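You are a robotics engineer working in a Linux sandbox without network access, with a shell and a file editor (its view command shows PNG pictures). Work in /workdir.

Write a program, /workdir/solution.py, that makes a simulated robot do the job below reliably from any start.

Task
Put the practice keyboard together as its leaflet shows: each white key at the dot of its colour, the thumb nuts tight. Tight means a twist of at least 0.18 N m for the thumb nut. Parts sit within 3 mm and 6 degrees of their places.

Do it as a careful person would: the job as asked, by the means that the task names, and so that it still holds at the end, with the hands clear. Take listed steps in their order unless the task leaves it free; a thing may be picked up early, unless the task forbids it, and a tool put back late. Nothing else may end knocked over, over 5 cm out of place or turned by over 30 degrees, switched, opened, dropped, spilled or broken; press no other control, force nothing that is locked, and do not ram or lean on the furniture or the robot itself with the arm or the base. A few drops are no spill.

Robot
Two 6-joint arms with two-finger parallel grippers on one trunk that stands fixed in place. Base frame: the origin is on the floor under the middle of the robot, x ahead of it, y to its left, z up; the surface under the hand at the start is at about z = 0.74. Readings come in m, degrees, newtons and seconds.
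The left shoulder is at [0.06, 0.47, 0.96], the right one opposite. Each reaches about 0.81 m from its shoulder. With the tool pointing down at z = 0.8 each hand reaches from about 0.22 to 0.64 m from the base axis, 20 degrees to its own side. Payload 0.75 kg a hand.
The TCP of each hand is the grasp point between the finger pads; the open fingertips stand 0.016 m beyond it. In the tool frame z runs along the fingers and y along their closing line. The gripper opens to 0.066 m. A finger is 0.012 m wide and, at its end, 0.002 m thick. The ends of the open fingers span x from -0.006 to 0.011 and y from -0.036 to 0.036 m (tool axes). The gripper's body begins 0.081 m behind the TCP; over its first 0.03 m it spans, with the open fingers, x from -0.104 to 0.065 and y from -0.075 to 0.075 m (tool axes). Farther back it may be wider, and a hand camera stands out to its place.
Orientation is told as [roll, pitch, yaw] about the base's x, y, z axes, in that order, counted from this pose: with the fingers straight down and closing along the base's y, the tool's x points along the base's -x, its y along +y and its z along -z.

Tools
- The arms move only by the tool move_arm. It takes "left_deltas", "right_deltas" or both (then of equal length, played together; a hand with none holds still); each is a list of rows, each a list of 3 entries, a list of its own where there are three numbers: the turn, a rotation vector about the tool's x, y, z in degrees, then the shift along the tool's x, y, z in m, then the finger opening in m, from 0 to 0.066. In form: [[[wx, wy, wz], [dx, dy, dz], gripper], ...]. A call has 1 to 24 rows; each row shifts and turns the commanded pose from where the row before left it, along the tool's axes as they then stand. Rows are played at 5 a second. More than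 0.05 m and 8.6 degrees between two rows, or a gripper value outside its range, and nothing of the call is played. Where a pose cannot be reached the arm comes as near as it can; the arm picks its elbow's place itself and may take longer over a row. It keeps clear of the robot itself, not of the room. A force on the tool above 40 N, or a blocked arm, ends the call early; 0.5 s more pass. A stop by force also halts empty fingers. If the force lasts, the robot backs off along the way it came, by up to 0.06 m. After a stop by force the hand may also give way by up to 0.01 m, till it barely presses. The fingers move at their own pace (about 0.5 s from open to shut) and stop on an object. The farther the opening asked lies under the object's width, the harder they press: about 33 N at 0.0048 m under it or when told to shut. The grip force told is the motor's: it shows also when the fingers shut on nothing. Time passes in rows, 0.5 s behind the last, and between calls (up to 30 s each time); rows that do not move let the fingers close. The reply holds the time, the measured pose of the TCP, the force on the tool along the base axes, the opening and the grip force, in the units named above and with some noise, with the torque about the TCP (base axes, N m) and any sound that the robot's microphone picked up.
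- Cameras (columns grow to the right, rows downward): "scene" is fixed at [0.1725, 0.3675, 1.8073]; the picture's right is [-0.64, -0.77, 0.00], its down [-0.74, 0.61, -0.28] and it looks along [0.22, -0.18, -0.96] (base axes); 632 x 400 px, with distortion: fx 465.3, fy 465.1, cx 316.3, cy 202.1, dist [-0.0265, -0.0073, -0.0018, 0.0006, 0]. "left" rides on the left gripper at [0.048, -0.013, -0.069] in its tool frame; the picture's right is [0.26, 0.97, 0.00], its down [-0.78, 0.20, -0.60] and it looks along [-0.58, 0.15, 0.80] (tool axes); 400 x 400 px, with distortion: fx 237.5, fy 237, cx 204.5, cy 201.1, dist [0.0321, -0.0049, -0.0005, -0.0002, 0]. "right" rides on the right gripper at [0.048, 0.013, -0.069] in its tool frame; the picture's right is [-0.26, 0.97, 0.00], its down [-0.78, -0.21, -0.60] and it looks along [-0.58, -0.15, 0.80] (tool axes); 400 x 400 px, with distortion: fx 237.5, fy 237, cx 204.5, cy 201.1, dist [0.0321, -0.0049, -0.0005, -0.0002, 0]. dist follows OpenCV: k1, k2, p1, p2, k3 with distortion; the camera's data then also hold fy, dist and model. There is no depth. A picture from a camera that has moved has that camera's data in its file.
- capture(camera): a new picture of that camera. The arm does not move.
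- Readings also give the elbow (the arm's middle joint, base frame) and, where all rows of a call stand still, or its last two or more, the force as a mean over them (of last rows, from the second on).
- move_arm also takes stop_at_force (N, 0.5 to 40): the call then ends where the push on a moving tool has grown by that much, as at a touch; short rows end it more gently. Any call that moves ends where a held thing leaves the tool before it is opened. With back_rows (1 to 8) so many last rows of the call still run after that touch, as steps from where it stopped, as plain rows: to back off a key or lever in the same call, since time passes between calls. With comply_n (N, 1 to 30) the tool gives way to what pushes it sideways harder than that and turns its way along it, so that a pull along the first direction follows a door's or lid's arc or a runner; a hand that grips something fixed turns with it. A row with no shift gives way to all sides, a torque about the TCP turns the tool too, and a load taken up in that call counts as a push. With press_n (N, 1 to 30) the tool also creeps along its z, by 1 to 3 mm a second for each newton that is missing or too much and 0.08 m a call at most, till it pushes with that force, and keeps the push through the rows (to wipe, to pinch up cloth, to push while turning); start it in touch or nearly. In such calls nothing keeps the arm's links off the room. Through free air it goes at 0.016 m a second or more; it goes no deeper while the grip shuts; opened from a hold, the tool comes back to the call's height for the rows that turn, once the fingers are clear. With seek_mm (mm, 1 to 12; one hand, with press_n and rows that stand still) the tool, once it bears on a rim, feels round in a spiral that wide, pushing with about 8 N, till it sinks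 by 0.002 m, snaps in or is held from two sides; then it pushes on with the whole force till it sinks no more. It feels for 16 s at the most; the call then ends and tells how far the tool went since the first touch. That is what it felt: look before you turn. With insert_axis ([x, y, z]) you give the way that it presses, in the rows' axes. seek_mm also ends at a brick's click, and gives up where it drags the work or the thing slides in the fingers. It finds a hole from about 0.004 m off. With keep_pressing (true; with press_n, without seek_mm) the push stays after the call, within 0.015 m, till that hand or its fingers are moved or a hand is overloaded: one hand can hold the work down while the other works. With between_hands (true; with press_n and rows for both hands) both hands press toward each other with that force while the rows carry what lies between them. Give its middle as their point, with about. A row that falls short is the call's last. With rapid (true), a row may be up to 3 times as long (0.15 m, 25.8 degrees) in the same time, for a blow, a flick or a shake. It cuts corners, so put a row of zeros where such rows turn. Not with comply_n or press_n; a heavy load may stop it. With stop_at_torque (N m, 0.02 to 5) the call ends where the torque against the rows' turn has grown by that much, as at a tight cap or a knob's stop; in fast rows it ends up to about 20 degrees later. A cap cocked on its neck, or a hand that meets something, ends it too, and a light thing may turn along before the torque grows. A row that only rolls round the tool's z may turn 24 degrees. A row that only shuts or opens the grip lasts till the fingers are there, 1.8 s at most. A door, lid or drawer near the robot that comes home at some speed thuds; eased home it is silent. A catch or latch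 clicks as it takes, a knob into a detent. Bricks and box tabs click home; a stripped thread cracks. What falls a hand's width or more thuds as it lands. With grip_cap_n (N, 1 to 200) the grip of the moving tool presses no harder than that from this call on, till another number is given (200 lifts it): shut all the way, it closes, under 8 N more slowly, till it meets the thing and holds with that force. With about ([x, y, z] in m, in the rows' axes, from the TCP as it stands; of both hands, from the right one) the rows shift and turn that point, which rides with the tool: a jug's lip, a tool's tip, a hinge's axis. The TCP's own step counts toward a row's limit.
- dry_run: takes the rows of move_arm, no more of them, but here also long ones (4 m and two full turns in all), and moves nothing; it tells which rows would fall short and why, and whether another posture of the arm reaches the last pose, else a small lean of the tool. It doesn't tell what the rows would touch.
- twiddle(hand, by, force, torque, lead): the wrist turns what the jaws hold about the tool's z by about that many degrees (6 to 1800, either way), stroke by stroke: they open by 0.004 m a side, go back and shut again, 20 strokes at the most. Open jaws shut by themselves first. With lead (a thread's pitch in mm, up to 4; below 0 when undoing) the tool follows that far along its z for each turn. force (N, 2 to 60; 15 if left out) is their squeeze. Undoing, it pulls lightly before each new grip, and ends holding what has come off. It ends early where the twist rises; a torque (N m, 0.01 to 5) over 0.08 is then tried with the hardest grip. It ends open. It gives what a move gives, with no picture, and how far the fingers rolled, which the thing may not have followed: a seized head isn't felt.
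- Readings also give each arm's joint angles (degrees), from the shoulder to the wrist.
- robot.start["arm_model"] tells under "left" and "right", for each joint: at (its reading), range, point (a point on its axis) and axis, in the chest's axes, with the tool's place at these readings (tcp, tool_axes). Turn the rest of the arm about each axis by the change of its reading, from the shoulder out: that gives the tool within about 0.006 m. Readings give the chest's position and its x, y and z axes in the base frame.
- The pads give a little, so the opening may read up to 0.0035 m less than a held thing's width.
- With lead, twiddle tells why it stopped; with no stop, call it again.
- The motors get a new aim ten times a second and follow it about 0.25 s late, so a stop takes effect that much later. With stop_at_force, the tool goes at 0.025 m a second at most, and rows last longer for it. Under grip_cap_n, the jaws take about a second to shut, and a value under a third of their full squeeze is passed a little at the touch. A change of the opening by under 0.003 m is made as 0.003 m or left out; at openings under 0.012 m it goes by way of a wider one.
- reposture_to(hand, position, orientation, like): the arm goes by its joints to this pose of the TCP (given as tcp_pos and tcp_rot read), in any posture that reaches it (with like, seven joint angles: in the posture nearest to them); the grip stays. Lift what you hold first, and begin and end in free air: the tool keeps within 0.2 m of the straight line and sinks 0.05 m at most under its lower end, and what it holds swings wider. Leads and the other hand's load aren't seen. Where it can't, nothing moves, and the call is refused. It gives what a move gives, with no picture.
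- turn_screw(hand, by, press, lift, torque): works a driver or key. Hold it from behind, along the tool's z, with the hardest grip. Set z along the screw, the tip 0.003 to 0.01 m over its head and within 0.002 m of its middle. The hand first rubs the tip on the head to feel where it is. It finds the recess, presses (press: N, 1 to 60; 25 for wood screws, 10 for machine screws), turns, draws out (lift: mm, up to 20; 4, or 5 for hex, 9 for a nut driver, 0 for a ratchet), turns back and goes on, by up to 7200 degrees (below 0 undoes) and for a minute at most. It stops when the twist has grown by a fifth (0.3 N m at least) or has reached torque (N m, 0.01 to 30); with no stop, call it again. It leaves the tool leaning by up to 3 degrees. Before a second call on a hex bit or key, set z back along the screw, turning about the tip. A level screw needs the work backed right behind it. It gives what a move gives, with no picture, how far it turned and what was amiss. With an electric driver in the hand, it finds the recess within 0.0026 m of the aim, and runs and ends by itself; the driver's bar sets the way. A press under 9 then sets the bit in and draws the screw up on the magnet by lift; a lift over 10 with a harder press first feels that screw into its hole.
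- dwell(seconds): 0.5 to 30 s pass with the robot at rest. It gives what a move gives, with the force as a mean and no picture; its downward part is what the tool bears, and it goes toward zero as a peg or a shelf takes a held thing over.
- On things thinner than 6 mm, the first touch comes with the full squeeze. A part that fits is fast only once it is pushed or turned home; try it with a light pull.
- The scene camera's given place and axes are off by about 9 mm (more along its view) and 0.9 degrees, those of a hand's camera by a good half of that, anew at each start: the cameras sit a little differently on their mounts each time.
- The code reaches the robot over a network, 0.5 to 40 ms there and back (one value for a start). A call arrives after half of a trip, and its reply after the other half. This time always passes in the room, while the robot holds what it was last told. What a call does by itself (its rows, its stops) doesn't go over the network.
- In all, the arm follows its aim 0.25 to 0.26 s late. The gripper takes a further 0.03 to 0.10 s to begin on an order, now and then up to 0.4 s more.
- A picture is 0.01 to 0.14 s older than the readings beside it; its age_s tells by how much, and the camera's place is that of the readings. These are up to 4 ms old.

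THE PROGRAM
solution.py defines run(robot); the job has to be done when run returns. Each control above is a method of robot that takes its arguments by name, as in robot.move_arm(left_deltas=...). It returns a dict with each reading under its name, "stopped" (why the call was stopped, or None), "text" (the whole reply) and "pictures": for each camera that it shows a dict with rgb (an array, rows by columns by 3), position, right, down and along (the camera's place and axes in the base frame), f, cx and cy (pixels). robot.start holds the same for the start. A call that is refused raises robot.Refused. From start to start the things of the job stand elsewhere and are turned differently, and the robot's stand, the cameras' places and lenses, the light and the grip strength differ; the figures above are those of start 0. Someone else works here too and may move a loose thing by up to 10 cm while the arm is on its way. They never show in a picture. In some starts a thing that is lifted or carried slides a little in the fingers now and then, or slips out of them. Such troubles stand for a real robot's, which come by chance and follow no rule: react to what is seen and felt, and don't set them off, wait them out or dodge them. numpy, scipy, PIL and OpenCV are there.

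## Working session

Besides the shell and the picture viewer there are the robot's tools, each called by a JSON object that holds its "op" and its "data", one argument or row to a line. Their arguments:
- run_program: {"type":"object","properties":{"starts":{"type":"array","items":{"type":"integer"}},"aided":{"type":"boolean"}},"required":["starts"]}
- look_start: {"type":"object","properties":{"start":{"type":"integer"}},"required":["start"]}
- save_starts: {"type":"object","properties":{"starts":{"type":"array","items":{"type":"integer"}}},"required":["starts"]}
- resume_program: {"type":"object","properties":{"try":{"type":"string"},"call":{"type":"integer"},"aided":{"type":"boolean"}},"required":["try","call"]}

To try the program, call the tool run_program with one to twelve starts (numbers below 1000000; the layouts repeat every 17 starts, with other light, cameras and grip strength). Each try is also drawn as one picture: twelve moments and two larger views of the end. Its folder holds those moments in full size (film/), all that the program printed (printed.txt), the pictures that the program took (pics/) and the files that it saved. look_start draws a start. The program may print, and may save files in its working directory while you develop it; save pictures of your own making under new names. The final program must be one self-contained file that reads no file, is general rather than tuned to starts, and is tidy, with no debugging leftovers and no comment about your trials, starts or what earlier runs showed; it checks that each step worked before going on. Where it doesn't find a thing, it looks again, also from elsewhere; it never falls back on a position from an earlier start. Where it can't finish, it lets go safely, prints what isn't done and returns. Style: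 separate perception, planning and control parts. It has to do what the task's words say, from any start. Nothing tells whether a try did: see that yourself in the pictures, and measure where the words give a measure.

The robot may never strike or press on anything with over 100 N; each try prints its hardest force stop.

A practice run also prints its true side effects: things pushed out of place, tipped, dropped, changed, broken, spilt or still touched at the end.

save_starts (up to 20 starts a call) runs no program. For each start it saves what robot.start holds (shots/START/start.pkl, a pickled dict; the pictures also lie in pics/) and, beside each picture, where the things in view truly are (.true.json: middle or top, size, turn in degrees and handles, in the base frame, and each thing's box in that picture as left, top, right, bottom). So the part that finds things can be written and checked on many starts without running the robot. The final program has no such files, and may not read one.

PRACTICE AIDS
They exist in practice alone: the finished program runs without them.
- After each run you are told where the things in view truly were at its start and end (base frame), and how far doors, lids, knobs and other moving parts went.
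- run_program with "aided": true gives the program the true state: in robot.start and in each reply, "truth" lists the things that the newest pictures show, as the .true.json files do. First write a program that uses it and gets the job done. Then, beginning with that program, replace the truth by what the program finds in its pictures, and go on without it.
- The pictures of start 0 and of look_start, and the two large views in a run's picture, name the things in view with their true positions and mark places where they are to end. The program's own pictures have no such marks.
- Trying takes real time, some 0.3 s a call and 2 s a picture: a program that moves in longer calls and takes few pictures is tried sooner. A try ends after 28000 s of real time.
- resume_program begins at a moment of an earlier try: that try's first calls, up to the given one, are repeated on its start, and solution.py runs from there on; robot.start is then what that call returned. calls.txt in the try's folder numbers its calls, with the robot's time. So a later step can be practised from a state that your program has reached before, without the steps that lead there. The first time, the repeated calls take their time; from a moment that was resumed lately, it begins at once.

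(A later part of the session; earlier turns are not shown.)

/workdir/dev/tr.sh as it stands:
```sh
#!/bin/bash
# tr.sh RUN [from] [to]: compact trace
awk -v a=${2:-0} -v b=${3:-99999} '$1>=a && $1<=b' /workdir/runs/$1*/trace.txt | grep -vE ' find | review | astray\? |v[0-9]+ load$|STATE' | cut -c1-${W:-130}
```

{"op": "run_program", "data": {
  "starts": [408,410,411,412,414,415,416,417,419,421,422,424]
}}

```text
start 408: the program ran to its end; ended at 1613 s after 886 calls; force stops 0; side effects: none; picture: runs/037_start408/film.png
truly, at the start (base frame, m): key bed middle [0.427, 0.189, 0.791], turned -90.0 degrees; do key middle [0.436, 0.516, 0.758], turned -90.0 degrees; re key middle [0.436, 0.387, 0.758], turned -90.0 degrees; mi key middle [0.435, 0.602, 0.758], turned -90.0 degrees; fa key middle [0.436, 0.344, 0.758], turned -90.0 degrees; sol key middle [0.436, 0.473, 0.758], turned -90.0 degrees; la key middle [0.436, 0.559, 0.758], turned -90.0 degrees; si key middle [0.436, 0.43, 0.758], turned -90.0 degrees; sharp key middle [0.451, 0.037, 0.763], turned -90.0 degrees; sharp key middle [0.451, -0.002, 0.763], turned -90.0 degrees; sharp key middle [0.451, -0.041, 0.763], turned -90.0 degrees; sharp key middle [0.522, -0.08, 0.763], turned -81.0 degrees; sharp key middle [0.451, -0.119, 0.763], turned -90.0 degrees; cheek block middle [0.438, -0.167, 0.767], turned -90.0 degrees; cheek block middle [0.317, -0.216, 0.767], turned -90.0 degrees; key stop rail middle [0.237, 0.36, 0.757], turned 86.0 degrees
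truly, at the end (base frame, m): key bed middle [0.426, 0.186, 0.791], turned -89.0 degrees; do key middle [0.434, 0.257, 0.785], turned -90.0 degrees; re key middle [0.436, 0.234, 0.785], turned -90.0 degrees; mi key middle [0.437, 0.21, 0.785], turned -89.0 degrees; fa key middle [0.436, 0.187, 0.785], turned -90.0 degrees; sol key middle [0.437, 0.163, 0.785], turned -90.0 degrees; la key middle [0.437, 0.14, 0.785], turned -90.0 degrees; si key middle [0.437, 0.116, 0.785], turned -90.0 degrees; sharp key middle [0.458, 0.248, 0.79], turned -89.0 degrees; sharp key middle [0.459, 0.22, 0.79], turned -90.0 degrees; sharp key middle [0.46, 0.178, 0.79], turned -90.0 degrees; sharp key middle [0.46, 0.125, 0.79], turned -90.0 degrees; sharp key middle [0.46, 0.152, 0.79], turned -90.0 degrees; cheek block middle [0.437, 0.089, 0.784], turned -89.0 degrees; cheek block middle [0.435, 0.284, 0.784], turned -89.0 degrees; key stop rail middle [0.476, 0.187, 0.81], turned 91.0 degrees
The keyboard is put together, and both nuts are tight.

start 410: the program ran to its end; ended at 2399 s after 1325 calls; force stops 0; side effects: none; picture: runs/037_start410/film.png
truly, at the start (base frame, m): key bed middle [0.531, 0.067, 0.791], turned -88.0 degrees; do key middle [0.53, 0.395, 0.758], turned -88.0 degrees; re key middle [0.535, 0.266, 0.758], turned -88.0 degrees; mi key middle [0.596, 0.495, 0.758], turned -99.0 degrees; fa key middle [0.536, 0.223, 0.758], turned -88.0 degrees; sol key middle [0.532, 0.352, 0.758], turned -88.0 degrees; la key middle [0.529, 0.438, 0.758], turned -88.0 degrees; si key middle [0.533, 0.309, 0.758], turned -88.0 degrees; sharp key middle [0.599, -0.085, 0.763], turned 93.0 degrees; sharp key middle [0.56, -0.123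, 0.763], turned -88.0 degrees; sharp key middle [0.562, -0.162, 0.763], turned -88.0 degrees; sharp key middle [0.553, -0.192, 0.763], turned 95.0 degrees; sharp key middle [0.564, -0.24, 0.763], turned -88.0 degrees; cheek block middle [0.553, -0.288, 0.767], turned -88.0 degrees; cheek block middle [0.555, -0.341, 0.767], turned -88.0 degrees; key stop rail middle [0.32, 0.289, 0.757], turned -84.0 degrees
truly, at the end (base frame, m): key bed middle [0.532, 0.067, 0.791], turned -87.0 degrees; do key middle [0.538, 0.139, 0.785], turned -87.0 degrees; re key middle [0.539, 0.115, 0.785], turned -87.0 degrees; mi key middle [0.541, 0.091, 0.785], turned -87.0 degrees; fa key middle [0.542, 0.068, 0.785], turned -87.0 degrees; sol key middle [0.543, 0.045, 0.785], turned -87.0 degrees; la key middle [0.545, 0.021, 0.785], turned -87.0 degrees; si key middle [0.547, -0.002, 0.785], turned -87.0 degrees; sharp key middle [0.568, 0.008, 0.79], turned -87.0 degrees; sharp key middle [0.567, 0.034, 0.79], turned -87.0 degrees; sharp key middle [0.566, 0.061, 0.79], turned -87.0 degrees; sharp key middle [0.562, 0.13, 0.79], turned -87.0 degrees; sharp key middle [0.563, 0.102, 0.79], turned -87.0 degrees; cheek block middle [0.548, -0.03, 0.784], turned -87.0 degrees; cheek block middle [0.537, 0.165, 0.784], turned -87.0 degrees; key stop rail middle [0.582, 0.07, 0.81], turned -87.0 degrees
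The keyboard is put together, and both nuts are tight.

start 411: the program ran to its end; ended at 1821 s after 1014 calls; force stops 0; side effects: none; picture: runs/037_start411/film.png
truly, at the start (base frame, m): key bed middle [0.448, -0.048, 0.791], turned -92.0 degrees; do key middle [0.468, 0.279, 0.758], turned -92.0 degrees; re key middle [0.464, 0.15, 0.758], turned -92.0 degrees; mi key middle [0.47, 0.365, 0.758], turned -92.0 degrees; fa key middle [0.463, 0.107, 0.758], turned -92.0 degrees; sol key middle [0.466, 0.236, 0.758], turned -92.0 degrees; la key middle [0.446, 0.327, 0.758], turned -90.0 degrees; si key middle [0.465, 0.193, 0.758], turned -92.0 degrees; sharp key middle [0.467, -0.2, 0.763], turned -92.0 degrees; sharp key middle [0.466, -0.239, 0.763], turned -92.0 degrees; sharp key middle [0.465, -0.278, 0.763], turned -92.0 degrees; sharp key middle [0.463, -0.317, 0.763], turned -92.0 degrees; sharp key middle [0.462, -0.356, 0.763], turned -92.0 degrees; cheek block middle [0.421, -0.407, 0.767], turned 90.0 degrees; cheek block middle [0.446, -0.457, 0.767], turned -92.0 degrees; key stop rail middle [0.245, 0.185, 0.757], turned -97.0 degrees
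truly, at the end (base frame, m): key bed middle [0.45, -0.049, 0.791], turned -93.0 degrees; do key middle [0.463, 0.021, 0.785], turned -93.0 degrees; re key middle [0.463, -0.003, 0.785], turned -93.0 degrees; mi key middle [0.46, -0.026, 0.785], turned -93.0 degrees; fa key middle [0.458, -0.049, 0.785], turned -93.0 degrees; sol key middle [0.458, -0.073, 0.785], turned -93.0 degrees; la key middle [0.457, -0.096, 0.785], turned -93.0 degrees; si key middle [0.456, -0.12, 0.785], turned -93.0 degrees; sharp key middle [0.482, -0.086, 0.79], turned -93.0 degrees; sharp key middle [0.482, -0.059, 0.79], turned -92.0 degrees; sharp key middle [0.485, -0.018, 0.79], turned -92.0 degrees; sharp key middle [0.487, 0.01, 0.79], turned -93.0 degrees; sharp key middle [0.479, -0.112, 0.79], turned -93.0 degrees; cheek block middle [0.465, 0.048, 0.784], turned -93.0 degrees; cheek block middle [0.454, -0.147, 0.784], turned -92.0 degrees; key stop rail middle [0.5, -0.052, 0.81], turned -93.0 degrees
The keyboard is put together, and both nuts are tight.

start 412: the program ran to its end; ended at 1672 s after 927 calls; force stops 1, the hardest at 40 N; side effects: none; picture: runs/037_start412/film.png
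truly, at the start (base frame, m): key bed middle [0.443, -0.01, 0.791], turned -92.0 degrees; do key middle [0.463, 0.317, 0.758], turned -92.0 degrees; re key middle [0.459, 0.188, 0.758], turned -92.0 degrees; mi key middle [0.465, 0.403, 0.758], turned -92.0 degrees; fa key middle [0.458, 0.145, 0.758], turned -92.0 degrees; sol key middle [0.461, 0.274, 0.758], turned -92.0 degrees; la key middle [0.464, 0.36, 0.758], turned -92.0 degrees; si key middle [0.46, 0.231, 0.758], turned -92.0 degrees; sharp key middle [0.462, -0.163, 0.763], turned -92.0 degrees; sharp key middle [0.461, -0.202, 0.763], turned -92.0 degrees; sharp key middle [0.46, -0.241, 0.763], turned -92.0 degrees; sharp key middle [0.496, -0.275, 0.763], turned -87.0 degrees; sharp key middle [0.458, -0.318, 0.763], turned -92.0 degrees; cheek block middle [0.443, -0.366, 0.767], turned -92.0 degrees; cheek block middle [0.442, -0.419, 0.767], turned -92.0 degrees; key stop rail middle [0.224, -0.014, 0.756], turned 96.0 degrees
truly, at the end (base frame, m): key bed middle [0.437, -0.008, 0.791], turned -91.0 degrees; do key middle [0.448, 0.061, 0.785], turned -91.0 degrees; re key middle [0.449, 0.038, 0.785], turned -91.0 degrees; mi key middle [0.447, 0.014, 0.785], turned -91.0 degrees; fa key middle [0.448, -0.009, 0.785], turned -91.0 degrees; sol key middle [0.448, -0.032, 0.785], turned -91.0 degrees; la key middle [0.447, -0.056, 0.785], turned -91.0 degrees; si key middle [0.446, -0.079, 0.785], turned -91.0 degrees; sharp key middle [0.47, -0.044, 0.79], turned -91.0 degrees; sharp key middle [0.47, -0.018, 0.79], turned -91.0 degrees; sharp key middle [0.471, 0.052, 0.79], turned -90.0 degrees; sharp key middle [0.47, -0.071, 0.79], turned -92.0 degrees; sharp key middle [0.471,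 0.024, 0.79], turned -91.0 degrees; cheek block middle [0.446, -0.107, 0.784], turned -91.0 degrees; cheek block middle [0.449, 0.089, 0.784], turned -91.0 degrees; key stop rail middle [0.487, -0.009, 0.81], turned 89.0 degrees
The keyboard is put together, and both nuts are tight.

start 414: the program ran to its end; ended at 1695 s after 878 calls; force stops 0; side effects: none; picture: runs/037_start414/film.png
truly, at the start (base frame, m): key bed middle [0.449, 0.056, 0.791], turned -89.0 degrees; do key middle [0.455, 0.383, 0.758], turned -89.0 degrees; re key middle [0.457, 0.254, 0.758], turned -89.0 degrees; mi key middle [0.454, 0.469, 0.758], turned -89.0 degrees; fa key middle [0.457, 0.211, 0.758], turned -89.0 degrees; sol key middle [0.455, 0.34, 0.758], turned -89.0 degrees; la key middle [0.454, 0.426, 0.758], turned -89.0 degrees; si key middle [0.456, 0.297, 0.758], turned -89.0 degrees; sharp key middle [0.474, -0.096, 0.763], turned -89.0 degrees; sharp key middle [0.475, -0.135, 0.763], turned -89.0 degrees; sharp key middle [0.475, -0.174, 0.763], turned -89.0 degrees; sharp key middle [0.476, -0.213, 0.763], turned -89.0 degrees; sharp key middle [0.476, -0.252, 0.763], turned -89.0 degrees; cheek block middle [0.464, -0.3, 0.767], turned -89.0 degrees; cheek block middle [0.465, -0.353, 0.767], turned -89.0 degrees; key stop rail middle [0.288, 0.446, 0.757], turned 110.0 degrees
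truly, at the end (base frame, m): key bed middle [0.453, 0.057, 0.791], turned -89.0 degrees; do key middle [0.461, 0.128, 0.785], turned -89.0 degrees; re key middle [0.461, 0.104, 0.785], turned -89.0 degrees; mi key middle [0.462, 0.081, 0.785], turned -89.0 degrees; fa key middle [0.462, 0.057, 0.785], turned -89.0 degrees; sol key middle [0.462, 0.034, 0.785], turned -89.0 degrees; la key middle [0.463, 0.01, 0.785], turned -89.0 degrees; si key middle [0.464, -0.013, 0.785], turned -89.0 degrees; sharp key middle [0.487, -0.004, 0.79], turned -89.0 degrees; sharp key middle [0.486, 0.023, 0.79], turned -89.0 degrees; sharp key middle [0.485, 0.049, 0.79], turned -89.0 degrees; sharp key middle [0.486, 0.119, 0.79], turned -89.0 degrees; sharp key middle [0.485, 0.091, 0.79], turned -89.0 degrees; cheek block middle [0.464, -0.04, 0.784], turned -89.0 degrees; cheek block middle [0.462, 0.155, 0.784], turned -89.0 degrees; key stop rail middle [0.504, 0.058, 0.81], turned 91.0 degrees
The keyboard is put together, and both nuts are tight.

start 415: the program ran to its end; ended at 1740 s after 949 calls; force stops 0; side effects: none; picture: runs/037_start415/film.png
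truly, at the start (base frame, m): key bed middle [0.446, 0.018, 0.791], turned -99.0 degrees; do key middle [0.561, 0.348, 0.758], turned -92.0 degrees; re key middle [0.557, 0.219, 0.758], turned -92.0 degrees; mi key middle [0.563, 0.434, 0.758], turned -92.0 degrees; fa key middle [0.556, 0.176, 0.758], turned -92.0 degrees; sol key middle [0.56, 0.305, 0.758], turned -92.0 degrees; la key middle [0.562, 0.391, 0.758], turned -92.0 degrees; si key middle [0.559, 0.262, 0.758], turned -92.0 degrees; sharp key middle [0.56, -0.132, 0.763], turned -92.0 degrees; sharp key middle [0.559, -0.171, 0.763], turned -92.0 degrees; sharp key middle [0.558, -0.21, 0.763], turned -92.0 degrees; sharp key middle [0.557, -0.249, 0.763], turned -92.0 degrees; sharp key middle [0.556, -0.288, 0.763], turned -92.0 degrees; cheek block middle [0.541, -0.335, 0.767], turned -92.0 degrees; cheek block middle [0.54, -0.388, 0.767], turned -92.0 degrees; key stop rail middle [0.349, 0.361, 0.757], turned 82.0 degrees
truly, at the end (base frame, m): key bed middle [0.444, 0.015, 0.791], turned -98.0 degrees; do key middle [0.465, 0.083, 0.785], turned -98.0 degrees; re key middle [0.461, 0.061, 0.785], turned -98.0 degrees; mi key middle [0.457, 0.037, 0.785], turned -98.0 degrees; fa key middle [0.455, 0.014, 0.785], turned -99.0 degrees; sol key middle [0.451, -0.009, 0.785], turned -99.0 degrees; la key middle [0.447, -0.032, 0.785], turned -99.0 degrees; si key middle [0.445, -0.056, 0.785], turned -98.0 degrees; sharp key middle [0.469, -0.051, 0.79], turned -98.0 degrees; sharp key middle [0.473, -0.024, 0.79], turned -99.0 degrees; sharp key middle [0.477, 0.002, 0.79], turned -98.0 degrees; sharp key middle [0.485, 0.071, 0.79], turned -99.0 degrees; sharp key middle [0.481, 0.043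, 0.79], turned -99.0 degrees; cheek block middle [0.44, -0.083, 0.784], turned -98.0 degrees; cheek block middle [0.468, 0.111, 0.784], turned -98.0 degrees; key stop rail middle [0.494, 0.008, 0.81], turned 82.0 degrees
The keyboard is put together, and both nuts are tight.

start 416: the program ran to its end; ended at 1686 s after 901 calls; force stops 0; side effects: none; picture: runs/037_start416/film.png
truly, at the start (base frame, m): key bed middle [0.437, 0.025, 0.791], turned -90.0 degrees; do key middle [0.445, 0.352, 0.758], turned -90.0 degrees; re key middle [0.446, 0.223, 0.758], turned -90.0 degrees; mi key middle [0.444, 0.438, 0.758], turned -90.0 degrees; fa key middle [0.446, 0.18, 0.758], turned -90.0 degrees; sol key middle [0.445, 0.309, 0.758], turned -90.0 degrees; la key middle [0.445, 0.395, 0.758], turned -90.0 degrees; si key middle [0.446, 0.266, 0.758], turned -90.0 degrees; sharp key middle [0.461, -0.127, 0.763], turned -90.0 degrees; sharp key middle [0.452, -0.161, 0.763], turned -89.0 degrees; sharp key middle [0.462, -0.205, 0.763], turned -90.0 degrees; sharp key middle [0.462, -0.244, 0.763], turned -90.0 degrees; sharp key middle [0.463, -0.283, 0.763], turned -90.0 degrees; cheek block middle [0.47, -0.33, 0.767], turned 82.0 degrees; cheek block middle [0.519, -0.392, 0.767], turned 90.0 degrees; key stop rail middle [0.218, 0.097, 0.756], turned -99.0 degrees
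truly, at the end (base frame, m): key bed middle [0.437, 0.024, 0.791], turned -90.0 degrees; do key middle [0.446, 0.094, 0.785], turned -90.0 degrees; re key middle [0.448, 0.071, 0.785], turned -90.0 degrees; mi key middle [0.447, 0.048, 0.785], turned -90.0 degrees; fa key middle [0.447, 0.024, 0.785], turned -90.0 degrees; sol key middle [0.447, 0.0, 0.785], turned -90.0 degrees; la key middle [0.447, -0.023, 0.785], turned -90.0 degrees; si key middle [0.447, -0.047, 0.785], turned -90.0 degrees; sharp key middle [0.471, -0.012, 0.79], turned -90.0 degrees; sharp key middle [0.47, 0.015, 0.79], turned -90.0 degrees; sharp key middle [0.471, 0.085, 0.79], turned -90.0 degrees; sharp key middle [0.471, 0.057, 0.79], turned -90.0 degrees; sharp key middle [0.47, -0.039, 0.79], turned -90.0 degrees; cheek block middle [0.447, 0.121, 0.784], turned -90.0 degrees; cheek block middle [0.447, -0.074, 0.784], turned -90.0 degrees; key stop rail middle [0.487, 0.024, 0.81], turned -90.0 degrees
The keyboard is put together, and both nuts are tight.

start 417: the program ran to its end; ended at 1696 s after 933 calls; force stops 0; side effects: none; picture: runs/037_start417/film.png
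truly, at the start (base frame, m): key bed middle [0.428, -0.013, 0.791], turned -88.0 degrees; do key middle [0.429, 0.314, 0.758], turned -88.0 degrees; re key middle [0.433, 0.185, 0.758], turned -88.0 degrees; mi key middle [0.441, 0.402, 0.758], turned -89.0 degrees; fa key middle [0.434, 0.142, 0.758], turned -88.0 degrees; sol key middle [0.431, 0.271, 0.758], turned -88.0 degrees; la key middle [0.428, 0.357, 0.758], turned -88.0 degrees; si key middle [0.432, 0.228, 0.758], turned -88.0 degrees; sharp key middle [0.456, -0.164, 0.763], turned -88.0 degrees; sharp key middle [0.457, -0.203, 0.763], turned -88.0 degrees; sharp key middle [0.433, -0.242, 0.763], turned -86.0 degrees; sharp key middle [0.459, -0.281, 0.763], turned -88.0 degrees; sharp key middle [0.46, -0.32, 0.763], turned -88.0 degrees; cheek block middle [0.448, -0.369, 0.767], turned -88.0 degrees; cheek block middle [0.45, -0.422, 0.767], turned -88.0 degrees; key stop rail middle [0.25, 0.235, 0.757], turned 103.0 degrees
truly, at the end (base frame, m): key bed middle [0.428, -0.012, 0.791], turned -88.0 degrees; do key middle [0.436, 0.058, 0.785], turned -88.0 degrees; re key middle [0.436, 0.035, 0.785], turned -88.0 degrees; mi key middle [0.436, 0.011, 0.785], turned -88.0 degrees; fa key middle [0.438, -0.012, 0.785], turned -88.0 degrees; sol key middle [0.438, -0.036, 0.785], turned -88.0 degrees; la key middle [0.44, -0.059, 0.785], turned -88.0 degrees; si key middle [0.44, -0.083, 0.785], turned -88.0 degrees; sharp key middle [0.463, -0.074, 0.79], turned -88.0 degrees; sharp key middle [0.462, -0.02, 0.79], turned -89.0 degrees; sharp key middle [0.462, -0.046, 0.79], turned -88.0 degrees; sharp key middle [0.459, 0.021, 0.79], turned -88.0 degrees; sharp key middle [0.458,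 0.049, 0.79], turned -88.0 degrees; cheek block middle [0.434, 0.086, 0.784], turned -88.0 degrees; cheek block middle [0.441, -0.11, 0.784], turned -88.0 degrees; key stop rail middle [0.477, -0.011, 0.81], turned -88.0 degrees
The keyboard is put together, and both nuts are tight.

start 419: the program ran to its end; ended at 1853 s after 968 calls; force stops 0; side effects: none; picture: runs/037_start419/film.png
truly, at the start (base frame, m): key bed middle [0.435, 0.044, 0.791], turned -90.0 degrees; do key middle [0.442, 0.371, 0.758], turned -90.0 degrees; re key middle [0.443, 0.242, 0.758], turned -90.0 degrees; mi key middle [0.559, 0.509, 0.751], turned -91.0 degrees; fa key middle [0.444, 0.199, 0.758], turned -90.0 degrees; sol key middle [0.443, 0.328, 0.758], turned -90.0 degrees; la key middle [0.442, 0.414, 0.758], turned -90.0 degrees; si key middle [0.443, 0.285, 0.758], turned -90.0 degrees; sharp key middle [0.459, -0.108, 0.763], turned -90.0 degrees; sharp key middle [0.459, -0.147, 0.763], turned -90.0 degrees; sharp key middle [0.459, -0.186, 0.763], turned -90.0 degrees; sharp key middle [0.46, -0.225, 0.763], turned -90.0 degrees; sharp key middle [0.46, -0.264, 0.763], turned -90.0 degrees; cheek block middle [0.311, -0.293, 0.767], turned 180.0 degrees; cheek block middle [0.536, -0.376, 0.767], turned -95.0 degrees; key stop rail middle [0.268, 0.322, 0.757], turned -90.0 degrees
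truly, at the end (base frame, m): key bed middle [0.436, 0.046, 0.791], turned -89.0 degrees; do key middle [0.446, 0.116, 0.785], turned -89.0 degrees; re key middle [0.445, 0.093, 0.785], turned -89.0 degrees; mi key middle [0.445, 0.07, 0.785], turned -89.0 degrees; fa key middle [0.446, 0.046, 0.785], turned -89.0 degrees; sol key middle [0.446, 0.022, 0.785], turned -89.0 degrees; la key middle [0.447, -0.001, 0.785], turned -89.0 degrees; si key middle [0.448, -0.025, 0.785], turned -89.0 degrees; sharp key middle [0.471, -0.016, 0.79], turned -89.0 degrees; sharp key middle [0.471, 0.011, 0.79], turned -89.0 degrees; sharp key middle [0.47, 0.079, 0.79], turned -89.0 degrees; sharp key middle [0.468, 0.107, 0.79], turned -89.0 degrees; sharp key middle [0.469, 0.038, 0.79], turned -89.0 degrees; cheek block middle [0.444, 0.144, 0.784], turned -89.0 degrees; cheek block middle [0.448, -0.052, 0.784], turned -89.0 degrees; key stop rail middle [0.486, 0.047, 0.81], turned -89.0 degrees
The keyboard is put together, and both nuts are tight.

start 421: the program ran to its end; ended at 2209 s after 1150 calls; force stops 0; side effects: none; picture: runs/037_start421/film.png
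truly, at the start (base frame, m): key bed middle [0.486, 0.07, 0.791], turned -89.0 degrees; do key middle [0.49, 0.397, 0.758], turned -89.0 degrees; re key middle [0.492, 0.268, 0.758], turned -89.0 degrees; mi key middle [0.488, 0.483, 0.758], turned -89.0 degrees; fa key middle [0.493, 0.225, 0.758], turned -89.0 degrees; sol key middle [0.491, 0.354, 0.758], turned -89.0 degrees; la key middle [0.489, 0.44, 0.758], turned -89.0 degrees; si key middle [0.491, 0.311, 0.758], turned -89.0 degrees; sharp key middle [0.512, -0.082, 0.763], turned -89.0 degrees; sharp key middle [0.517, -0.11, 0.763], turned 91.0 degrees; sharp key middle [0.513, -0.16, 0.763], turned -89.0 degrees; sharp key middle [0.514, -0.199, 0.763], turned -89.0 degrees; sharp key middle [0.515, -0.238, 0.763], turned -89.0 degrees; cheek block middle [0.503, -0.286, 0.767], turned -89.0 degrees; cheek block middle [0.504, -0.339, 0.767], turned -89.0 degrees; key stop rail middle [0.28, 0.332, 0.757], turned 107.0 degrees
truly, at the end (base frame, m): key bed middle [0.493, 0.069, 0.791], turned -86.0 degrees; do key middle [0.497, 0.14, 0.785], turned -86.0 degrees; re key middle [0.499, 0.117, 0.785], turned -87.0 degrees; mi key middle [0.501, 0.093, 0.785], turned -86.0 degrees; fa key middle [0.502, 0.07, 0.785], turned -87.0 degrees; sol key middle [0.504, 0.047, 0.785], turned -87.0 degrees; la key middle [0.505, 0.023, 0.785], turned -86.0 degrees; si key middle [0.507, 0.0, 0.785], turned -86.0 degrees; sharp key middle [0.529, 0.036, 0.79], turned -86.0 degrees; sharp key middle [0.529, 0.009, 0.79], turned -86.0 degrees; sharp key middle [0.526, 0.063, 0.79], turned -86.0 degrees; sharp key middle [0.521, 0.132, 0.79], turned -86.0 degrees; sharp key middle [0.524, 0.105, 0.79],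 turned -86.0 degrees; cheek block middle [0.495, 0.167, 0.784], turned -86.0 degrees; cheek block middle [0.51, -0.028, 0.784], turned -86.0 degrees; key stop rail middle [0.542, 0.073, 0.81], turned -85.0 degrees
The keyboard is put together, and both nuts are tight.

start 422: the program ran to its end; ended at 1885 s after 966 calls; force stops 0; side effects: none; picture: runs/037_start422/film.png
truly, at the start (base frame, m): key bed middle [0.49, 0.012, 0.791], turned -88.0 degrees; do key middle [0.489, 0.339, 0.758], turned -88.0 degrees; re key middle [0.493, 0.21, 0.758], turned -88.0 degrees; mi key middle [0.486, 0.425, 0.758], turned -88.0 degrees; fa key middle [0.495, 0.167, 0.758], turned -88.0 degrees; sol key middle [0.49, 0.296, 0.758], turned -88.0 degrees; la key middle [0.487, 0.382, 0.758], turned -88.0 degrees; si key middle [0.492, 0.253, 0.758], turned -88.0 degrees; sharp key middle [0.518, -0.14, 0.763], turned -88.0 degrees; sharp key middle [0.52, -0.179, 0.763], turned -88.0 degrees; sharp key middle [0.471, -0.215, 0.763], turned -88.0 degrees; sharp key middle [0.522, -0.256, 0.763], turned -88.0 degrees; sharp key middle [0.524, -0.295, 0.763], turned -88.0 degrees; cheek block middle [0.512, -0.344, 0.767], turned -88.0 degrees; cheek block middle [0.514, -0.397, 0.767], turned -88.0 degrees; key stop rail middle [0.292, 0.326, 0.757], turned 72.0 degrees
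truly, at the end (base frame, m): key bed middle [0.493, 0.009, 0.791], turned -88.0 degrees; do key middle [0.501, 0.08, 0.785], turned -88.0 degrees; re key middle [0.501, 0.057, 0.785], turned -88.0 degrees; mi key middle [0.502, 0.033, 0.785], turned -88.0 degrees; fa key middle [0.503, 0.01, 0.785], turned -88.0 degrees; sol key middle [0.504, -0.014, 0.785], turned -88.0 degrees; la key middle [0.504, -0.037, 0.785], turned -88.0 degrees; si key middle [0.505, -0.06, 0.785], turned -89.0 degrees; sharp key middle [0.526, -0.025, 0.79], turned -88.0 degrees; sharp key middle [0.527, 0.002, 0.79], turned -88.0 degrees; sharp key middle [0.524, 0.072, 0.79], turned -88.0 degrees; sharp key middle [0.527, -0.052, 0.79], turned -88.0 degrees; sharp key middle [0.525, 0.044, 0.79], turned -88.0 degrees; cheek block middle [0.499, 0.107, 0.784], turned -88.0 degrees; cheek block middle [0.506, -0.088, 0.784], turned -88.0 degrees; key stop rail middle [0.543, 0.01, 0.81], turned 92.0 degrees
The keyboard is put together, and both nuts are tight.

start 424: the program ran to its end; ended at 1693 s after 958 calls; force stops 0; side effects: none; picture: runs/037_start424/film.png
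truly, at the start (base frame, m): key bed middle [0.452, 0.005, 0.791], turned -91.0 degrees; do key middle [0.467, 0.332, 0.758], turned -91.0 degrees; re key middle [0.465, 0.203, 0.758], turned -91.0 degrees; mi key middle [0.468, 0.418, 0.758], turned -91.0 degrees; fa key middle [0.464, 0.16, 0.758], turned -91.0 degrees; sol key middle [0.466, 0.289, 0.758], turned -91.0 degrees; la key middle [0.467, 0.375, 0.758], turned -91.0 degrees; si key middle [0.465, 0.246, 0.758], turned -91.0 degrees; sharp key middle [0.499, -0.148, 0.763], turned -90.0 degrees; sharp key middle [0.472, -0.186, 0.763], turned -91.0 degrees; sharp key middle [0.471, -0.225, 0.763], turned -91.0 degrees; sharp key middle [0.47, -0.264, 0.763], turned -91.0 degrees; sharp key middle [0.47, -0.303, 0.763], turned -91.0 degrees; cheek block middle [0.456, -0.351, 0.767], turned -91.0 degrees; cheek block middle [0.455, -0.404, 0.767], turned -91.0 degrees; key stop rail middle [0.305, 0.338, 0.757], turned 100.0 degrees
truly, at the end (base frame, m): key bed middle [0.448, 0.002, 0.791], turned -93.0 degrees; do key middle [0.462, 0.072, 0.785], turned -93.0 degrees; re key middle [0.461, 0.048, 0.785], turned -92.0 degrees; mi key middle [0.459, 0.025, 0.785], turned -92.0 degrees; fa key middle [0.458, 0.001, 0.785], turned -93.0 degrees; sol key middle [0.457, -0.022, 0.785], turned -92.0 degrees; la key middle [0.457, -0.046, 0.785], turned -93.0 degrees; si key middle [0.455, -0.069, 0.785], turned -93.0 degrees; sharp key middle [0.478, -0.062, 0.79], turned -93.0 degrees; sharp key middle [0.48, -0.035, 0.79], turned -92.0 degrees; sharp key middle [0.484, 0.061, 0.79], turned -93.0 degrees; sharp key middle [0.48, -0.008, 0.79], turned -93.0 degrees; sharp key middle [0.482, 0.033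, 0.79], turned -93.0 degrees; cheek block middle [0.453, -0.096, 0.784], turned -93.0 degrees; cheek block middle [0.463, 0.099, 0.784], turned -93.0 degrees; key stop rail middle [0.499, -0.001, 0.81], turned 87.0 degrees
The keyboard is put together, and both nuts are tight.
```

```bash
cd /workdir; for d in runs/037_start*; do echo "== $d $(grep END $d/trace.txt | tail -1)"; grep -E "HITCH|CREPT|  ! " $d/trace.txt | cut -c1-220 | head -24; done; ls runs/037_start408
```

```text
== runs/037_start408 886 1613s END real 2918 cpu 205
130 243s   ! move_arm stopped in row 6 (left hand): the held thing left the tool; the commanded pose is now the measured one stopped in row 6 (left hand): the held thing left the tool; the commanded pose is now the measu
130 243s HITCH fit the mi has slipped
284 497s   ! move_arm stopped in row 6 (left hand): the held thing left the tool; the commanded pose is now the measured one stopped in row 6 (left hand): the held thing left the tool; the commanded pose is now the measu
284 497s HITCH fit the sharp has slipped
== runs/037_start410 1325 2399s END real 4428 cpu 380
566 980s HITCH fit the cheek is not where it was
== runs/037_start411 1014 1821s END real 3414 cpu 203
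141 239s HITCH fit the mi is not where it was
593 980s HITCH fit the cheek does not find its pin
== runs/037_start412 927 1672s END real 3058 cpu 200
350 594s   ! move_arm stopped in row 3 (left hand): the force on the tool passed its limit at 40 N (the readings are from after the stop); the commanded pose is now the measured one stopped in row 3 (left hand): the forc
568 941s HITCH fit the rail is not where it was
== runs/037_start414 878 1695s END real 3235 cpu 246
149 262s HITCH fit the fa is not where it was
== runs/037_start415 949 1740s END real 3149 cpu 223
103 191s   ! move_arm stopped in row 5 (left hand): the held thing left the tool; the commanded pose is now the measured one stopped in row 5 (left hand): the held thing left the tool; the commanded pose is now the measu
103 191s HITCH fit the left arm did not get through
374 618s   ! move_arm stopped in row 6 (right hand): the held thing left the tool; the commanded pose is now the measured one stopped in row 6 (right hand): the held thing left the tool; the commanded pose is now the mea
374 618s HITCH fit the sharp has slipped
411 698s HITCH fit the sharp does not go down
== runs/037_start416 901 1686s END real 3209 cpu 250
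== runs/037_start417 933 1696s END real 3109 cpu 235
228 382s   ! move_arm stopped in row 6 (right hand): the held thing left the tool; the commanded pose is now the measured one stopped in row 6 (right hand): the held thing left the tool; the commanded pose is now the mea
228 382s HITCH fit the right arm did not get through
251 435s HITCH fit the la has slipped
== runs/037_start419 968 1853s END real 3454 cpu 292
72 148s HITCH fit the do is not where it was
92 188s   ! move_arm stopped in row 6 (left hand): the held thing left the tool; the commanded pose is now the measured one stopped in row 6 (left hand): the held thing left the tool; the commanded pose is now the measur
92 188s HITCH fit the do has slipped
== runs/037_start421 1150 2209s END real 3713 cpu 294
273 449s   ! move_arm stopped in row 7 (right hand): the held thing left the tool; the commanded pose is now the measured one stopped in row 7 (right hand): the held thing left the tool; the commanded pose is now the mea
273 449s HITCH fit the si has slipped
287 482s HITCH fit the si is not where it was
388 658s   ! move_arm stopped in row 7 (right hand): the held thing left the tool; the commanded pose is now the measured one stopped in row 7 (right hand): the held thing left the tool; the commanded pose is now the mea
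388 658s HITCH fit the sharp has slipped
428 736s HITCH fit the fingers do not get down to the sharp
545 950s HITCH fit the sharp does not go down
1048 1985s HITCH tighten the hand does not get round the nut
== runs/037_start422 966 1885s END real 3486 cpu 250
== runs/037_start424 958 1693s END real 3014 cpu 164
96 178s HITCH fit the fingers do not get down to the re
789 1375s   ! move_arm stopped in row 6 (right hand): the held thing left the tool; the commanded pose is now the measured one stopped in row 6 (right hand): the held thing left the tool; the commanded pose is now the me
789 1375s HITCH fit the nut has slipped
calls.txt
film
film.png
moves.pkl
moves.txt
pics
printed.txt
solution.py
state_120.pkl
state_140.pkl
state_168.pkl
state_193.pkl
state_220.pkl
state_249.pkl
state_275.pkl
state_294.pkl
state_319.pkl
state_345.pkl
state_370.pkl
state_388.pkl
state_415.pkl
state_434.pkl
state_461.pkl
state_480.pkl
state_512.pkl
state_531.pkl
state_563.pkl
state_581.pkl
state_608.pkl
state_630.pkl
state_65.pkl
state_744.pkl
state_766.pkl
state_93.pkl
trace.txt
views.pkl
```

View /workdir/runs/037_start412/film.png

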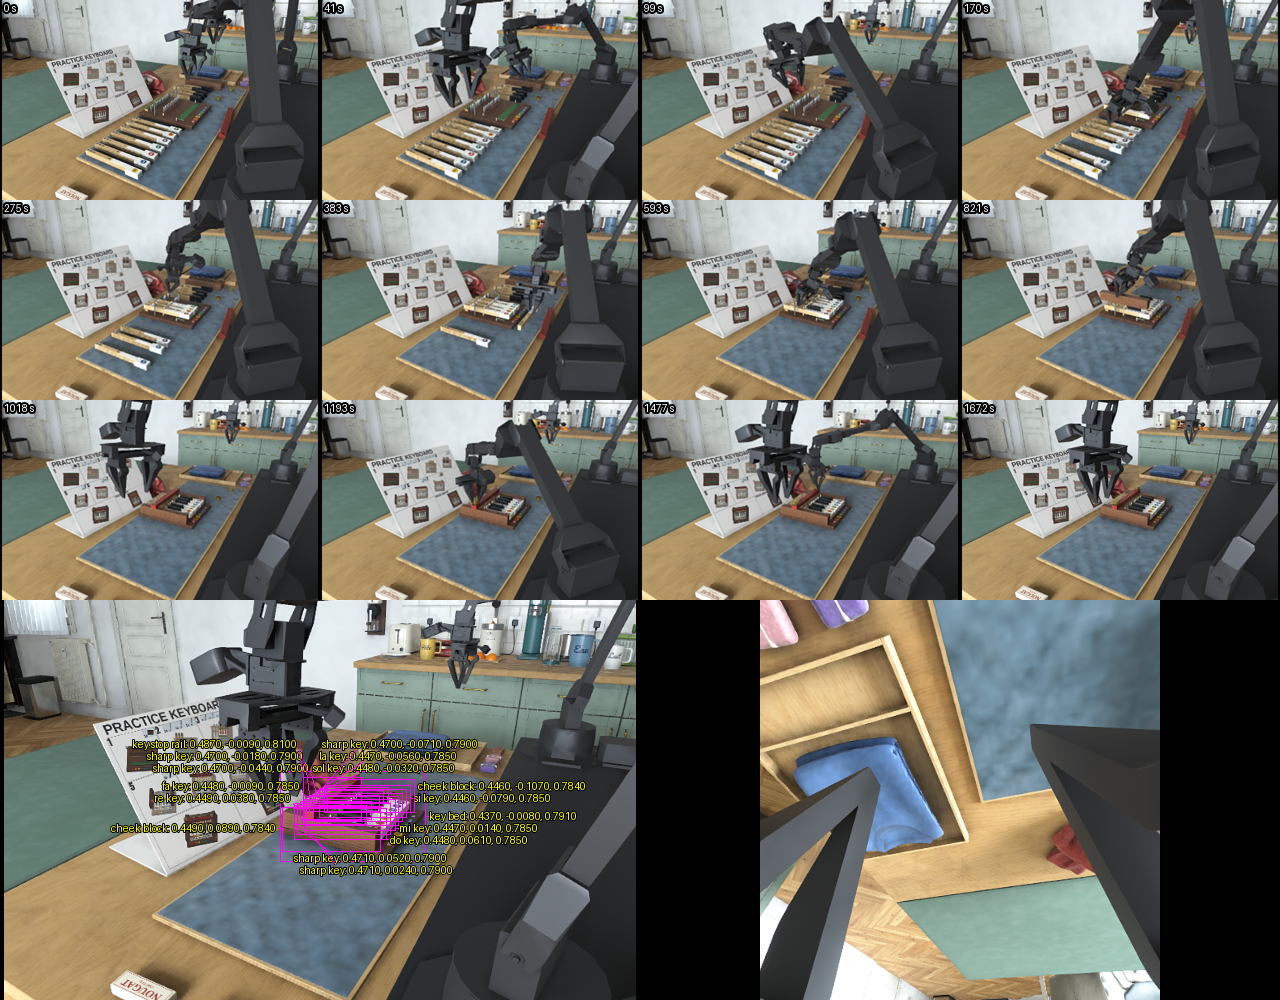

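```bash
cd /workdir && cat dev/f.sh dev/mv.sh; dev/f.sh 037_start412 335 362 | cut -c1-230; dev/mv.sh 037_start412 346 353 | cut -c1-260
```

```text
#!/bin/bash
# f.sh RUN_startS from to [extra exclude regex]: short trace
W=${W:-105} /workdir/dev/tr.sh $1 $2 $3 | grep -vE "check_place|find_missing| load [a-z]| bed 0|   step${4:+|$4}"; echo ...
#!/bin/bash
# mv.sh RUN from to: the moves log
awk -v a=${2:-0} -v b=${3:-99999} '$1>=a && $1<=b' /workdir/runs/$1*/moves.txt | sed -E 's/\[ +/[/g; s/ +\]/]/g; s/  +/ /g; s/\. / /g; s/\.\]/]/g' | cut -c1-${W:-200}
336 572s gripped 11.299999999999999 [-0.1  0.2  1.1] 28.0
341 579s   nudge (0, 0) 0.68 [-0.8 -0.8]
341 579s   nudge (0, 7) 0.36 [0.7 6.1]
341 579s   nudge (0, -7) 0.66 [-1. -4.]
341 579s   nudge (0, 13) 0.34 [ 0.4 13.2]
341 579s   nudge (0, -13) 0.36 [ -0.8 -12.7]
341 579s   nudge (5, 3) 0.65 [1.5 0.7]
341 579s   nudge (-5, -3) 0.66 [-3.3 -2.1]
341 579s   nudge (5, -3) 0.66 [ 1.3 -2.3]
341 579s   nudge (-5, 3) 0.65 [-3.  1.]
341 579s   nudge (9, 6) 0.28 [9.2 4.8]
341 579s   nudge (-9, -6) 0.38 [-10.1  -4.2]
343 582s   holes [[-1.2, 0.1, 7.1], [-1.2, 0.3, 13.0]] [0.3, -1.0, 3.0]
345 586s   holes [[0.2, -0.1, -4.5], [0.2, -0.0, 1.7]] [1.3, -2.1, 2.3]
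347 591s   holes [[0.4, 0.0, -15.1], [0.4, 0.3, -8.8]] [-3.5, 3.4, 1.8]
348 592s release 11.499999999999996 [-0.3  0.  -1.2]
350 594s   ! move_arm stopped in row 3 (left hand): the force on the tool passed its limit at 40 N (the r
355 599s seated [[0.76, 0.87]] 0.76 (0.3 -0.6 -0.6 | 0.6 -0.7 0.3)
355 599s v119 seated
355 599s STEP sharp sharp right True False 2.5 (24.9 0.0 22.4 | 180.0 -35.0 -0.0)
359 612s v121 part sharp 0.76
...
346 l 22 T True q [-49 48 65 19 52 117] dq [0 0.05 0.01 0.02 -0.05 -0.03] err [0.02 -0.08 0.06 0.11 -0.01 -0.28] miss [-0.3 -0.4 -0.6] [-3.5, 3.4, 1.8] [0.09, 0.17, 0.04] 11.3
348 l 1 T True q [-49 49 65 19 52 117] dq [0.01 0.18 -0.15 -0.2 0.09 0.38] err [-0.02 0.01 -0.27 0 0.36 -0.13] miss [-0.2 0.1 -1.1] [-7.8, 9.0, 1.9] [-0.15, -0.18, -0.12] 11.3
350 l 6 False q [-49 48 65 19 52 118] dq [-0 -0.11 -0.05 -0.04 0.14 0.08] err [-0.08 1.29 0.63 1.15 -2.68 -1.46] miss [-2.3 2 13.9] [-5.1, 4.9, 1.0] [-0.21, -0.18, -0.06] 17.2
351 l 3 True q [-49 45 64 19 55 119] dq [-0 -0.35 -0.2 -0.16 0.51 0.27] err [0.04 -0.88 -0.25 0.16 0.18 -0.27] miss [-2.3 1.1 -10.6] [-1.0, 1.0, -4.7] [-0.15, -0.17, -0.06] 17.2
```

```bash
cd /workdir && for d in runs/037_start*; do echo "== $d"; grep -E "SCREW|stroke" $d/trace.txt | awk '/SCREW/{printf "\n  %s:",$4} /stroke/{printf " %s@%.1f",$4,$6}' | awk '{n=NF; if(n>9){printf "%s (%d strokes) %s ...",$1,n-1,$2; for(i=n-5;i<=n;i++) printf " %s",$i; print ""} else if (n) print}'; done
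```

```text
== runs/037_start408
left: (13 strokes) 0.03@7.0 ... 0.04@3.4 0.07@3.2 0.06@2.8 0.03@2.0 0.26@1.7 0.31@1.7
left: (13 strokes) 0.03@7.3 ... 0.02@3.9 0.02@3.4 0.01@3.1 0.02@2.6 0.34@2.1 0.29@2.1
== runs/037_start410
left: (26 strokes) 0.14@6.6 ... 0.18@1.9 0.21@1.7 0.16@1.7 0.1@1.6 0.37@1.4 0.43@1.1
right: (40 strokes) -0.1@7.9 ... 0.23@5.5 0.08@5.3 0.01@5.5 0.15@5.0 0.24@4.5 0.26@4.0
== runs/037_start411
left: (19 strokes) 0.05@6.8 ... 0.05@2.3 0.04@1.9 0.07@1.6 0.11@1.2 0.33@1.4 0.35@1.3
right: (13 strokes) 0.02@6.3 ... 0.01@2.8 0.02@2.3 0.05@1.9 0.05@1.4 0.24@0.9 0.29@0.9
== runs/037_start412
left: (13 strokes) 0.0@5.8 ... 0.01@2.2 0.0@2.1 0.03@1.7 0.02@1.0 0.35@0.7 0.36@0.2
right: (13 strokes) 0.01@7.1 ... 0.02@3.4 0.02@2.9 0.01@2.5 0.02@2.0 0.38@1.6 0.33@1.7
== runs/037_start414
left: (14 strokes) 0.03@5.5 ... 0.02@1.6 0.02@1.0 0.03@0.8 0.15@0.4 0.29@0.3 0.3@0.5
right: (18 strokes) 0.03@7.1 ... 0.04@2.7 0.02@2.3 0.06@2.0 0.18@1.5 0.34@1.7 0.38@1.6
== runs/037_start415
left: (13 strokes) 0.03@6.3 ... 0.01@2.5 0.03@2.1 0.02@1.5 0.02@1.1 0.33@0.7 0.36@1.2
right: (13 strokes) 0.04@5.8 ... 0.01@2.2 0.03@2.0 0.01@1.6 0.03@0.9 0.35@0.6 0.43@0.7
== runs/037_start416
left: (14 strokes) 0.04@5.6 ... 0.02@2.0 0.05@1.9 0.01@1.7 0.1@1.0 0.31@1.0 0.26@1.2
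right: (15 strokes) 0.05@6.8 ... 0.04@2.4 0.05@2.1 0.02@1.6 0.21@1.5 0.36@1.5 0.31@1.4
== runs/037_start417
left: (13 strokes) 0.03@5.6 ... 0.01@2.2 0.01@1.5 0.01@1.0 0.04@0.8 0.43@0.6 0.41@0.5
right: (13 strokes) 0.03@6.2 ... 0.02@2.6 0.04@2.1 0.03@1.9 0.02@1.4 0.3@1.2 0.43@1.1
== runs/037_start419
left: (13 strokes) 0.02@5.5 ... 0.03@2.3 0.04@1.8 0.0@1.0 0.06@0.8 0.37@0.6 0.33@0.4
right: (19 strokes) 0.01@6.2 ... 0.12@1.9 0.14@1.9 0.09@1.7 0.08@1.4 0.4@1.1 0.36@1.1
== runs/037_start421
left: (13 strokes) 0.03@6.0 ... 0.04@2.6 0.06@1.9 0.01@1.5 0.03@1.3 0.36@0.9 0.43@1.0
right: (14 strokes) -0.03@6.9 ... 0.11@4.6 -0.05@4.4 0.04@4.1 0.01@3.8 0.06@3.7 0.05@3.3
right: (11 strokes) -0.04@2.5 ... 0.14@1.6 0.13@1.5 0.12@1.3 0.09@1.1 0.25@1.1 0.4@1.0
== runs/037_start422
left: (17 strokes) 0.11@6.7 ... 0.13@2.5 0.05@2.4 0.05@1.9 0.09@1.5 0.46@0.7 0.4@0.8
right: (22 strokes) -0.02@7.0 ... 0.11@2.2 0.04@1.9 0.0@1.8 0.15@1.6 0.36@1.6 0.37@1.6
== runs/037_start424
left: (14 strokes) 0.03@5.7 ... 0.02@1.9 0.04@1.5 -0.0@1.0 0.09@0.5 0.39@0.6 0.41@0.5
right: (14 strokes) 0.02@6.1 ... 0.05@2.2 0.05@2.2 0.01@1.6 0.14@1.2 0.38@1.3 0.34@1.3
```

```bash
cd /workdir && grep -n "SCREW" runs/037_start410/trace.txt; n=$(grep -n "SCREW" runs/037_start410/trace.txt | tail -1 | cut -d: -f1); tail -n +$n runs/037_start410/trace.txt | grep -E "stroke" | awk '{printf "%s:%s@%s ",$1,$4,$6}'; echo; tail -n +$n runs/037_start410/trace.txt | tail -62 | cut -c1-130
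```

```text
784:767 1343s SCREW left (1.9 0.0 18.8 | 180.0 30.0 0.0) 224 72
1374:1057 1825s SCREW right (-8.3 0.0 14.0 | 180.0 -43.0 -0.0) 392 352
1067:-0.1@7.92 1070:0.16@8.44 1077:0.13@8.18 1084:0.07@8.24 1087:0.15@8.39 1094:0.12@8.17 1101:0.19@8.34 1110:0.18@7.17 1120:0.17@7.15 1127:0.24@6.83 1136:0.18@6.99 1143:0.25@7.2 1150:0.21@7.0 1157:0.18@6.68 1164:0.21@6.64 1171:0.26@7.05 1178:0.22@7.15 1185:0.15@6.95 1192:0.06@6.89 1195:0.16@7.02 1202:0.18@6.76 1209:0.21@6.76 1216:0.18@6.39 1223:0.2@6.27 1230:0.24@5.78 1237:0.08@6.16 1240:0.15@6.23 1247:0.24@6.01 1254:0.23@5.94 1261:0.23@6.03 1268:0.36@5.81 1275:0.21@5.03 1282:0.08@5.31 1285:0.16@5.65 1292:0.23@5.48 1299:0.08@5.34 1302:0.01@5.5 1305:0.15@5.01 1312:0.24@4.48 1319:0.26@3.96 
1305 2346s   nudge (5, 3) 0.76 [2.3 1.5]
1305 2346s   nudge (-5, -3) 0.76 [-2.3 -1.3]
1305 2346s   nudge (5, -3) 0.75 [ 2.4 -0.9]
1305 2346s   nudge (-5, 3) 0.76 [-2.2  1.1]
1305 2346s   nudge (9, 6) 0.38 [9.1 6.1]
1305 2346s   nudge (-9, -6) 0.36 [-8. -5.]
1305 2346s v343 nut 0.64 all 0.77 (50.3 -97.7 73.5 | -0.0 -0.0 0.0)
1305 2346s stroke 0.15 gap 5.01
1306 2353s   turn 22 0.03 -0.07 24.9 [ 0.5 -0.6 -2. ]
1307 2354s   turn 4 0.06 -0.05 24.9 [ 0.6 -0.5 -2. ]
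1308 2355s   turn 4 0.08 -0.02 24.6 [ 0.6 -0.6 -2. ]
1309 2356s   turn 4 0.24 0.13 24.6 [ 0.6 -0.6 -2. ]
1310 2357s   turn 4 0.21 0.11 24.6 [ 0.6 -0.8 -2. ]
1312 2360s   nudge (0, 0) 0.79 [-0.1 -0.3]
1312 2360s   nudge (0, 7) 0.76 [-0.2  2.6]
1312 2360s   nudge (0, -7) 0.42 [ 0.8 -6.2]
1312 2360s   nudge (0, 13) 0.62 [-0.7 12.8]
1312 2360s   nudge (0, -13) 0.56 [  0.8 -13.7]
1312 2360s   nudge (5, 3) 0.76 [2.2 1.2]
1312 2360s   nudge (-5, -3) 0.77 [-2.5 -1.6]
1312 2360s   nudge (5, -3) 0.76 [ 2.3 -1.3]
1312 2360s   nudge (-5, 3) 0.76 [-2.4  0.8]
1312 2360s   nudge (9, 6) 0.34 [8.8 5.3]
1312 2360s   nudge (-9, -6) 0.36 [-8.1 -3.8]
1312 2360s v344 nut 0.65 all 0.78 (50.2 -97.6 73.0 | 0.0 -0.0 0.0)
1312 2360s stroke 0.24 gap 4.48
1313 2367s   turn 22 0.03 -0.07 24.9 [ 0.9 -0.7 -2.3]
1314 2368s   turn 4 0.03 -0.07 24.9 [ 0.8 -0.7 -2.5]
1315 2369s   turn 4 0.26 0.16 24.9 [ 0.7 -0.8 -2.4]
1316 2370s   turn 4 0.22 0.11 24.9 [ 0.8 -0.9 -2.4]
1317 2371s   turn 4 0.18 0.08 24.9 [ 0.8 -0.8 -2.5]
1319 2374s   nudge (0, 0) 0.77 [-0.   0.2]
1319 2374s   nudge (0, 7) 0.45 [-0.8  6.6]
1319 2374s   nudge (0, -7) 0.66 [ 0.3 -3.8]
1319 2374s   nudge (0, 13) 0.61 [-0.6 13.2]
1319 2374s   nudge (0, -13) 0.55 [  1.  -13.4]
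1319 2374s   nudge (5, 3) 0.75 [2.3 1.6]
1319 2374s   nudge (-5, -3) 0.76 [-2.3 -1.2]
1319 2374s   nudge (5, -3) 0.75 [ 2.3 -0.8]
1319 2374s   nudge (-5, 3) 0.76 [-2.5  1.3]
1319 2374s   nudge (9, 6) 0.36 [8.2 6. ]
1319 2374s   nudge (-9, -6) 0.38 [-7.4 -4.5]
1319 2374s v345 nut 0.66 all 0.77 (50.4 -97.5 72.5 | -0.0 -0.0 0.0)
1319 2374s stroke 0.26 gap 3.96
1324 2393s v346 check_bed True (534.4 64.5 750.4 | 0.0 -0.0 3.0)
1324 2393s astray? do 0.56 0.5
1324 2393s astray? re 0.7 0.3
1324 2393s astray? mi 0.7 0.4
1324 2393s astray? fa 0.72 0.5
1324 2393s astray? sol 0.71 0.6
1324 2393s astray? la 0.67 0.4
1324 2393s astray? si 0.73 0.6
1324 2393s astray? sharp 0.69 0.5
1324 2393s astray? sharp 0.67 1.2
1324 2393s astray? sharp 0.66 0.7
1324 2393s astray? sharp 0.6 0.3
1324 2393s astray? sharp 0.71 0.3
1324 2393s astray? cheek 0.79 0.2
1324 2393s astray? cheek 0.82 0.3
1324 2393s astray? rail 0.76 1.0
1324 2393s astray? nut 0.69 0.2
1325 2399s END real 4428 cpu 380
```

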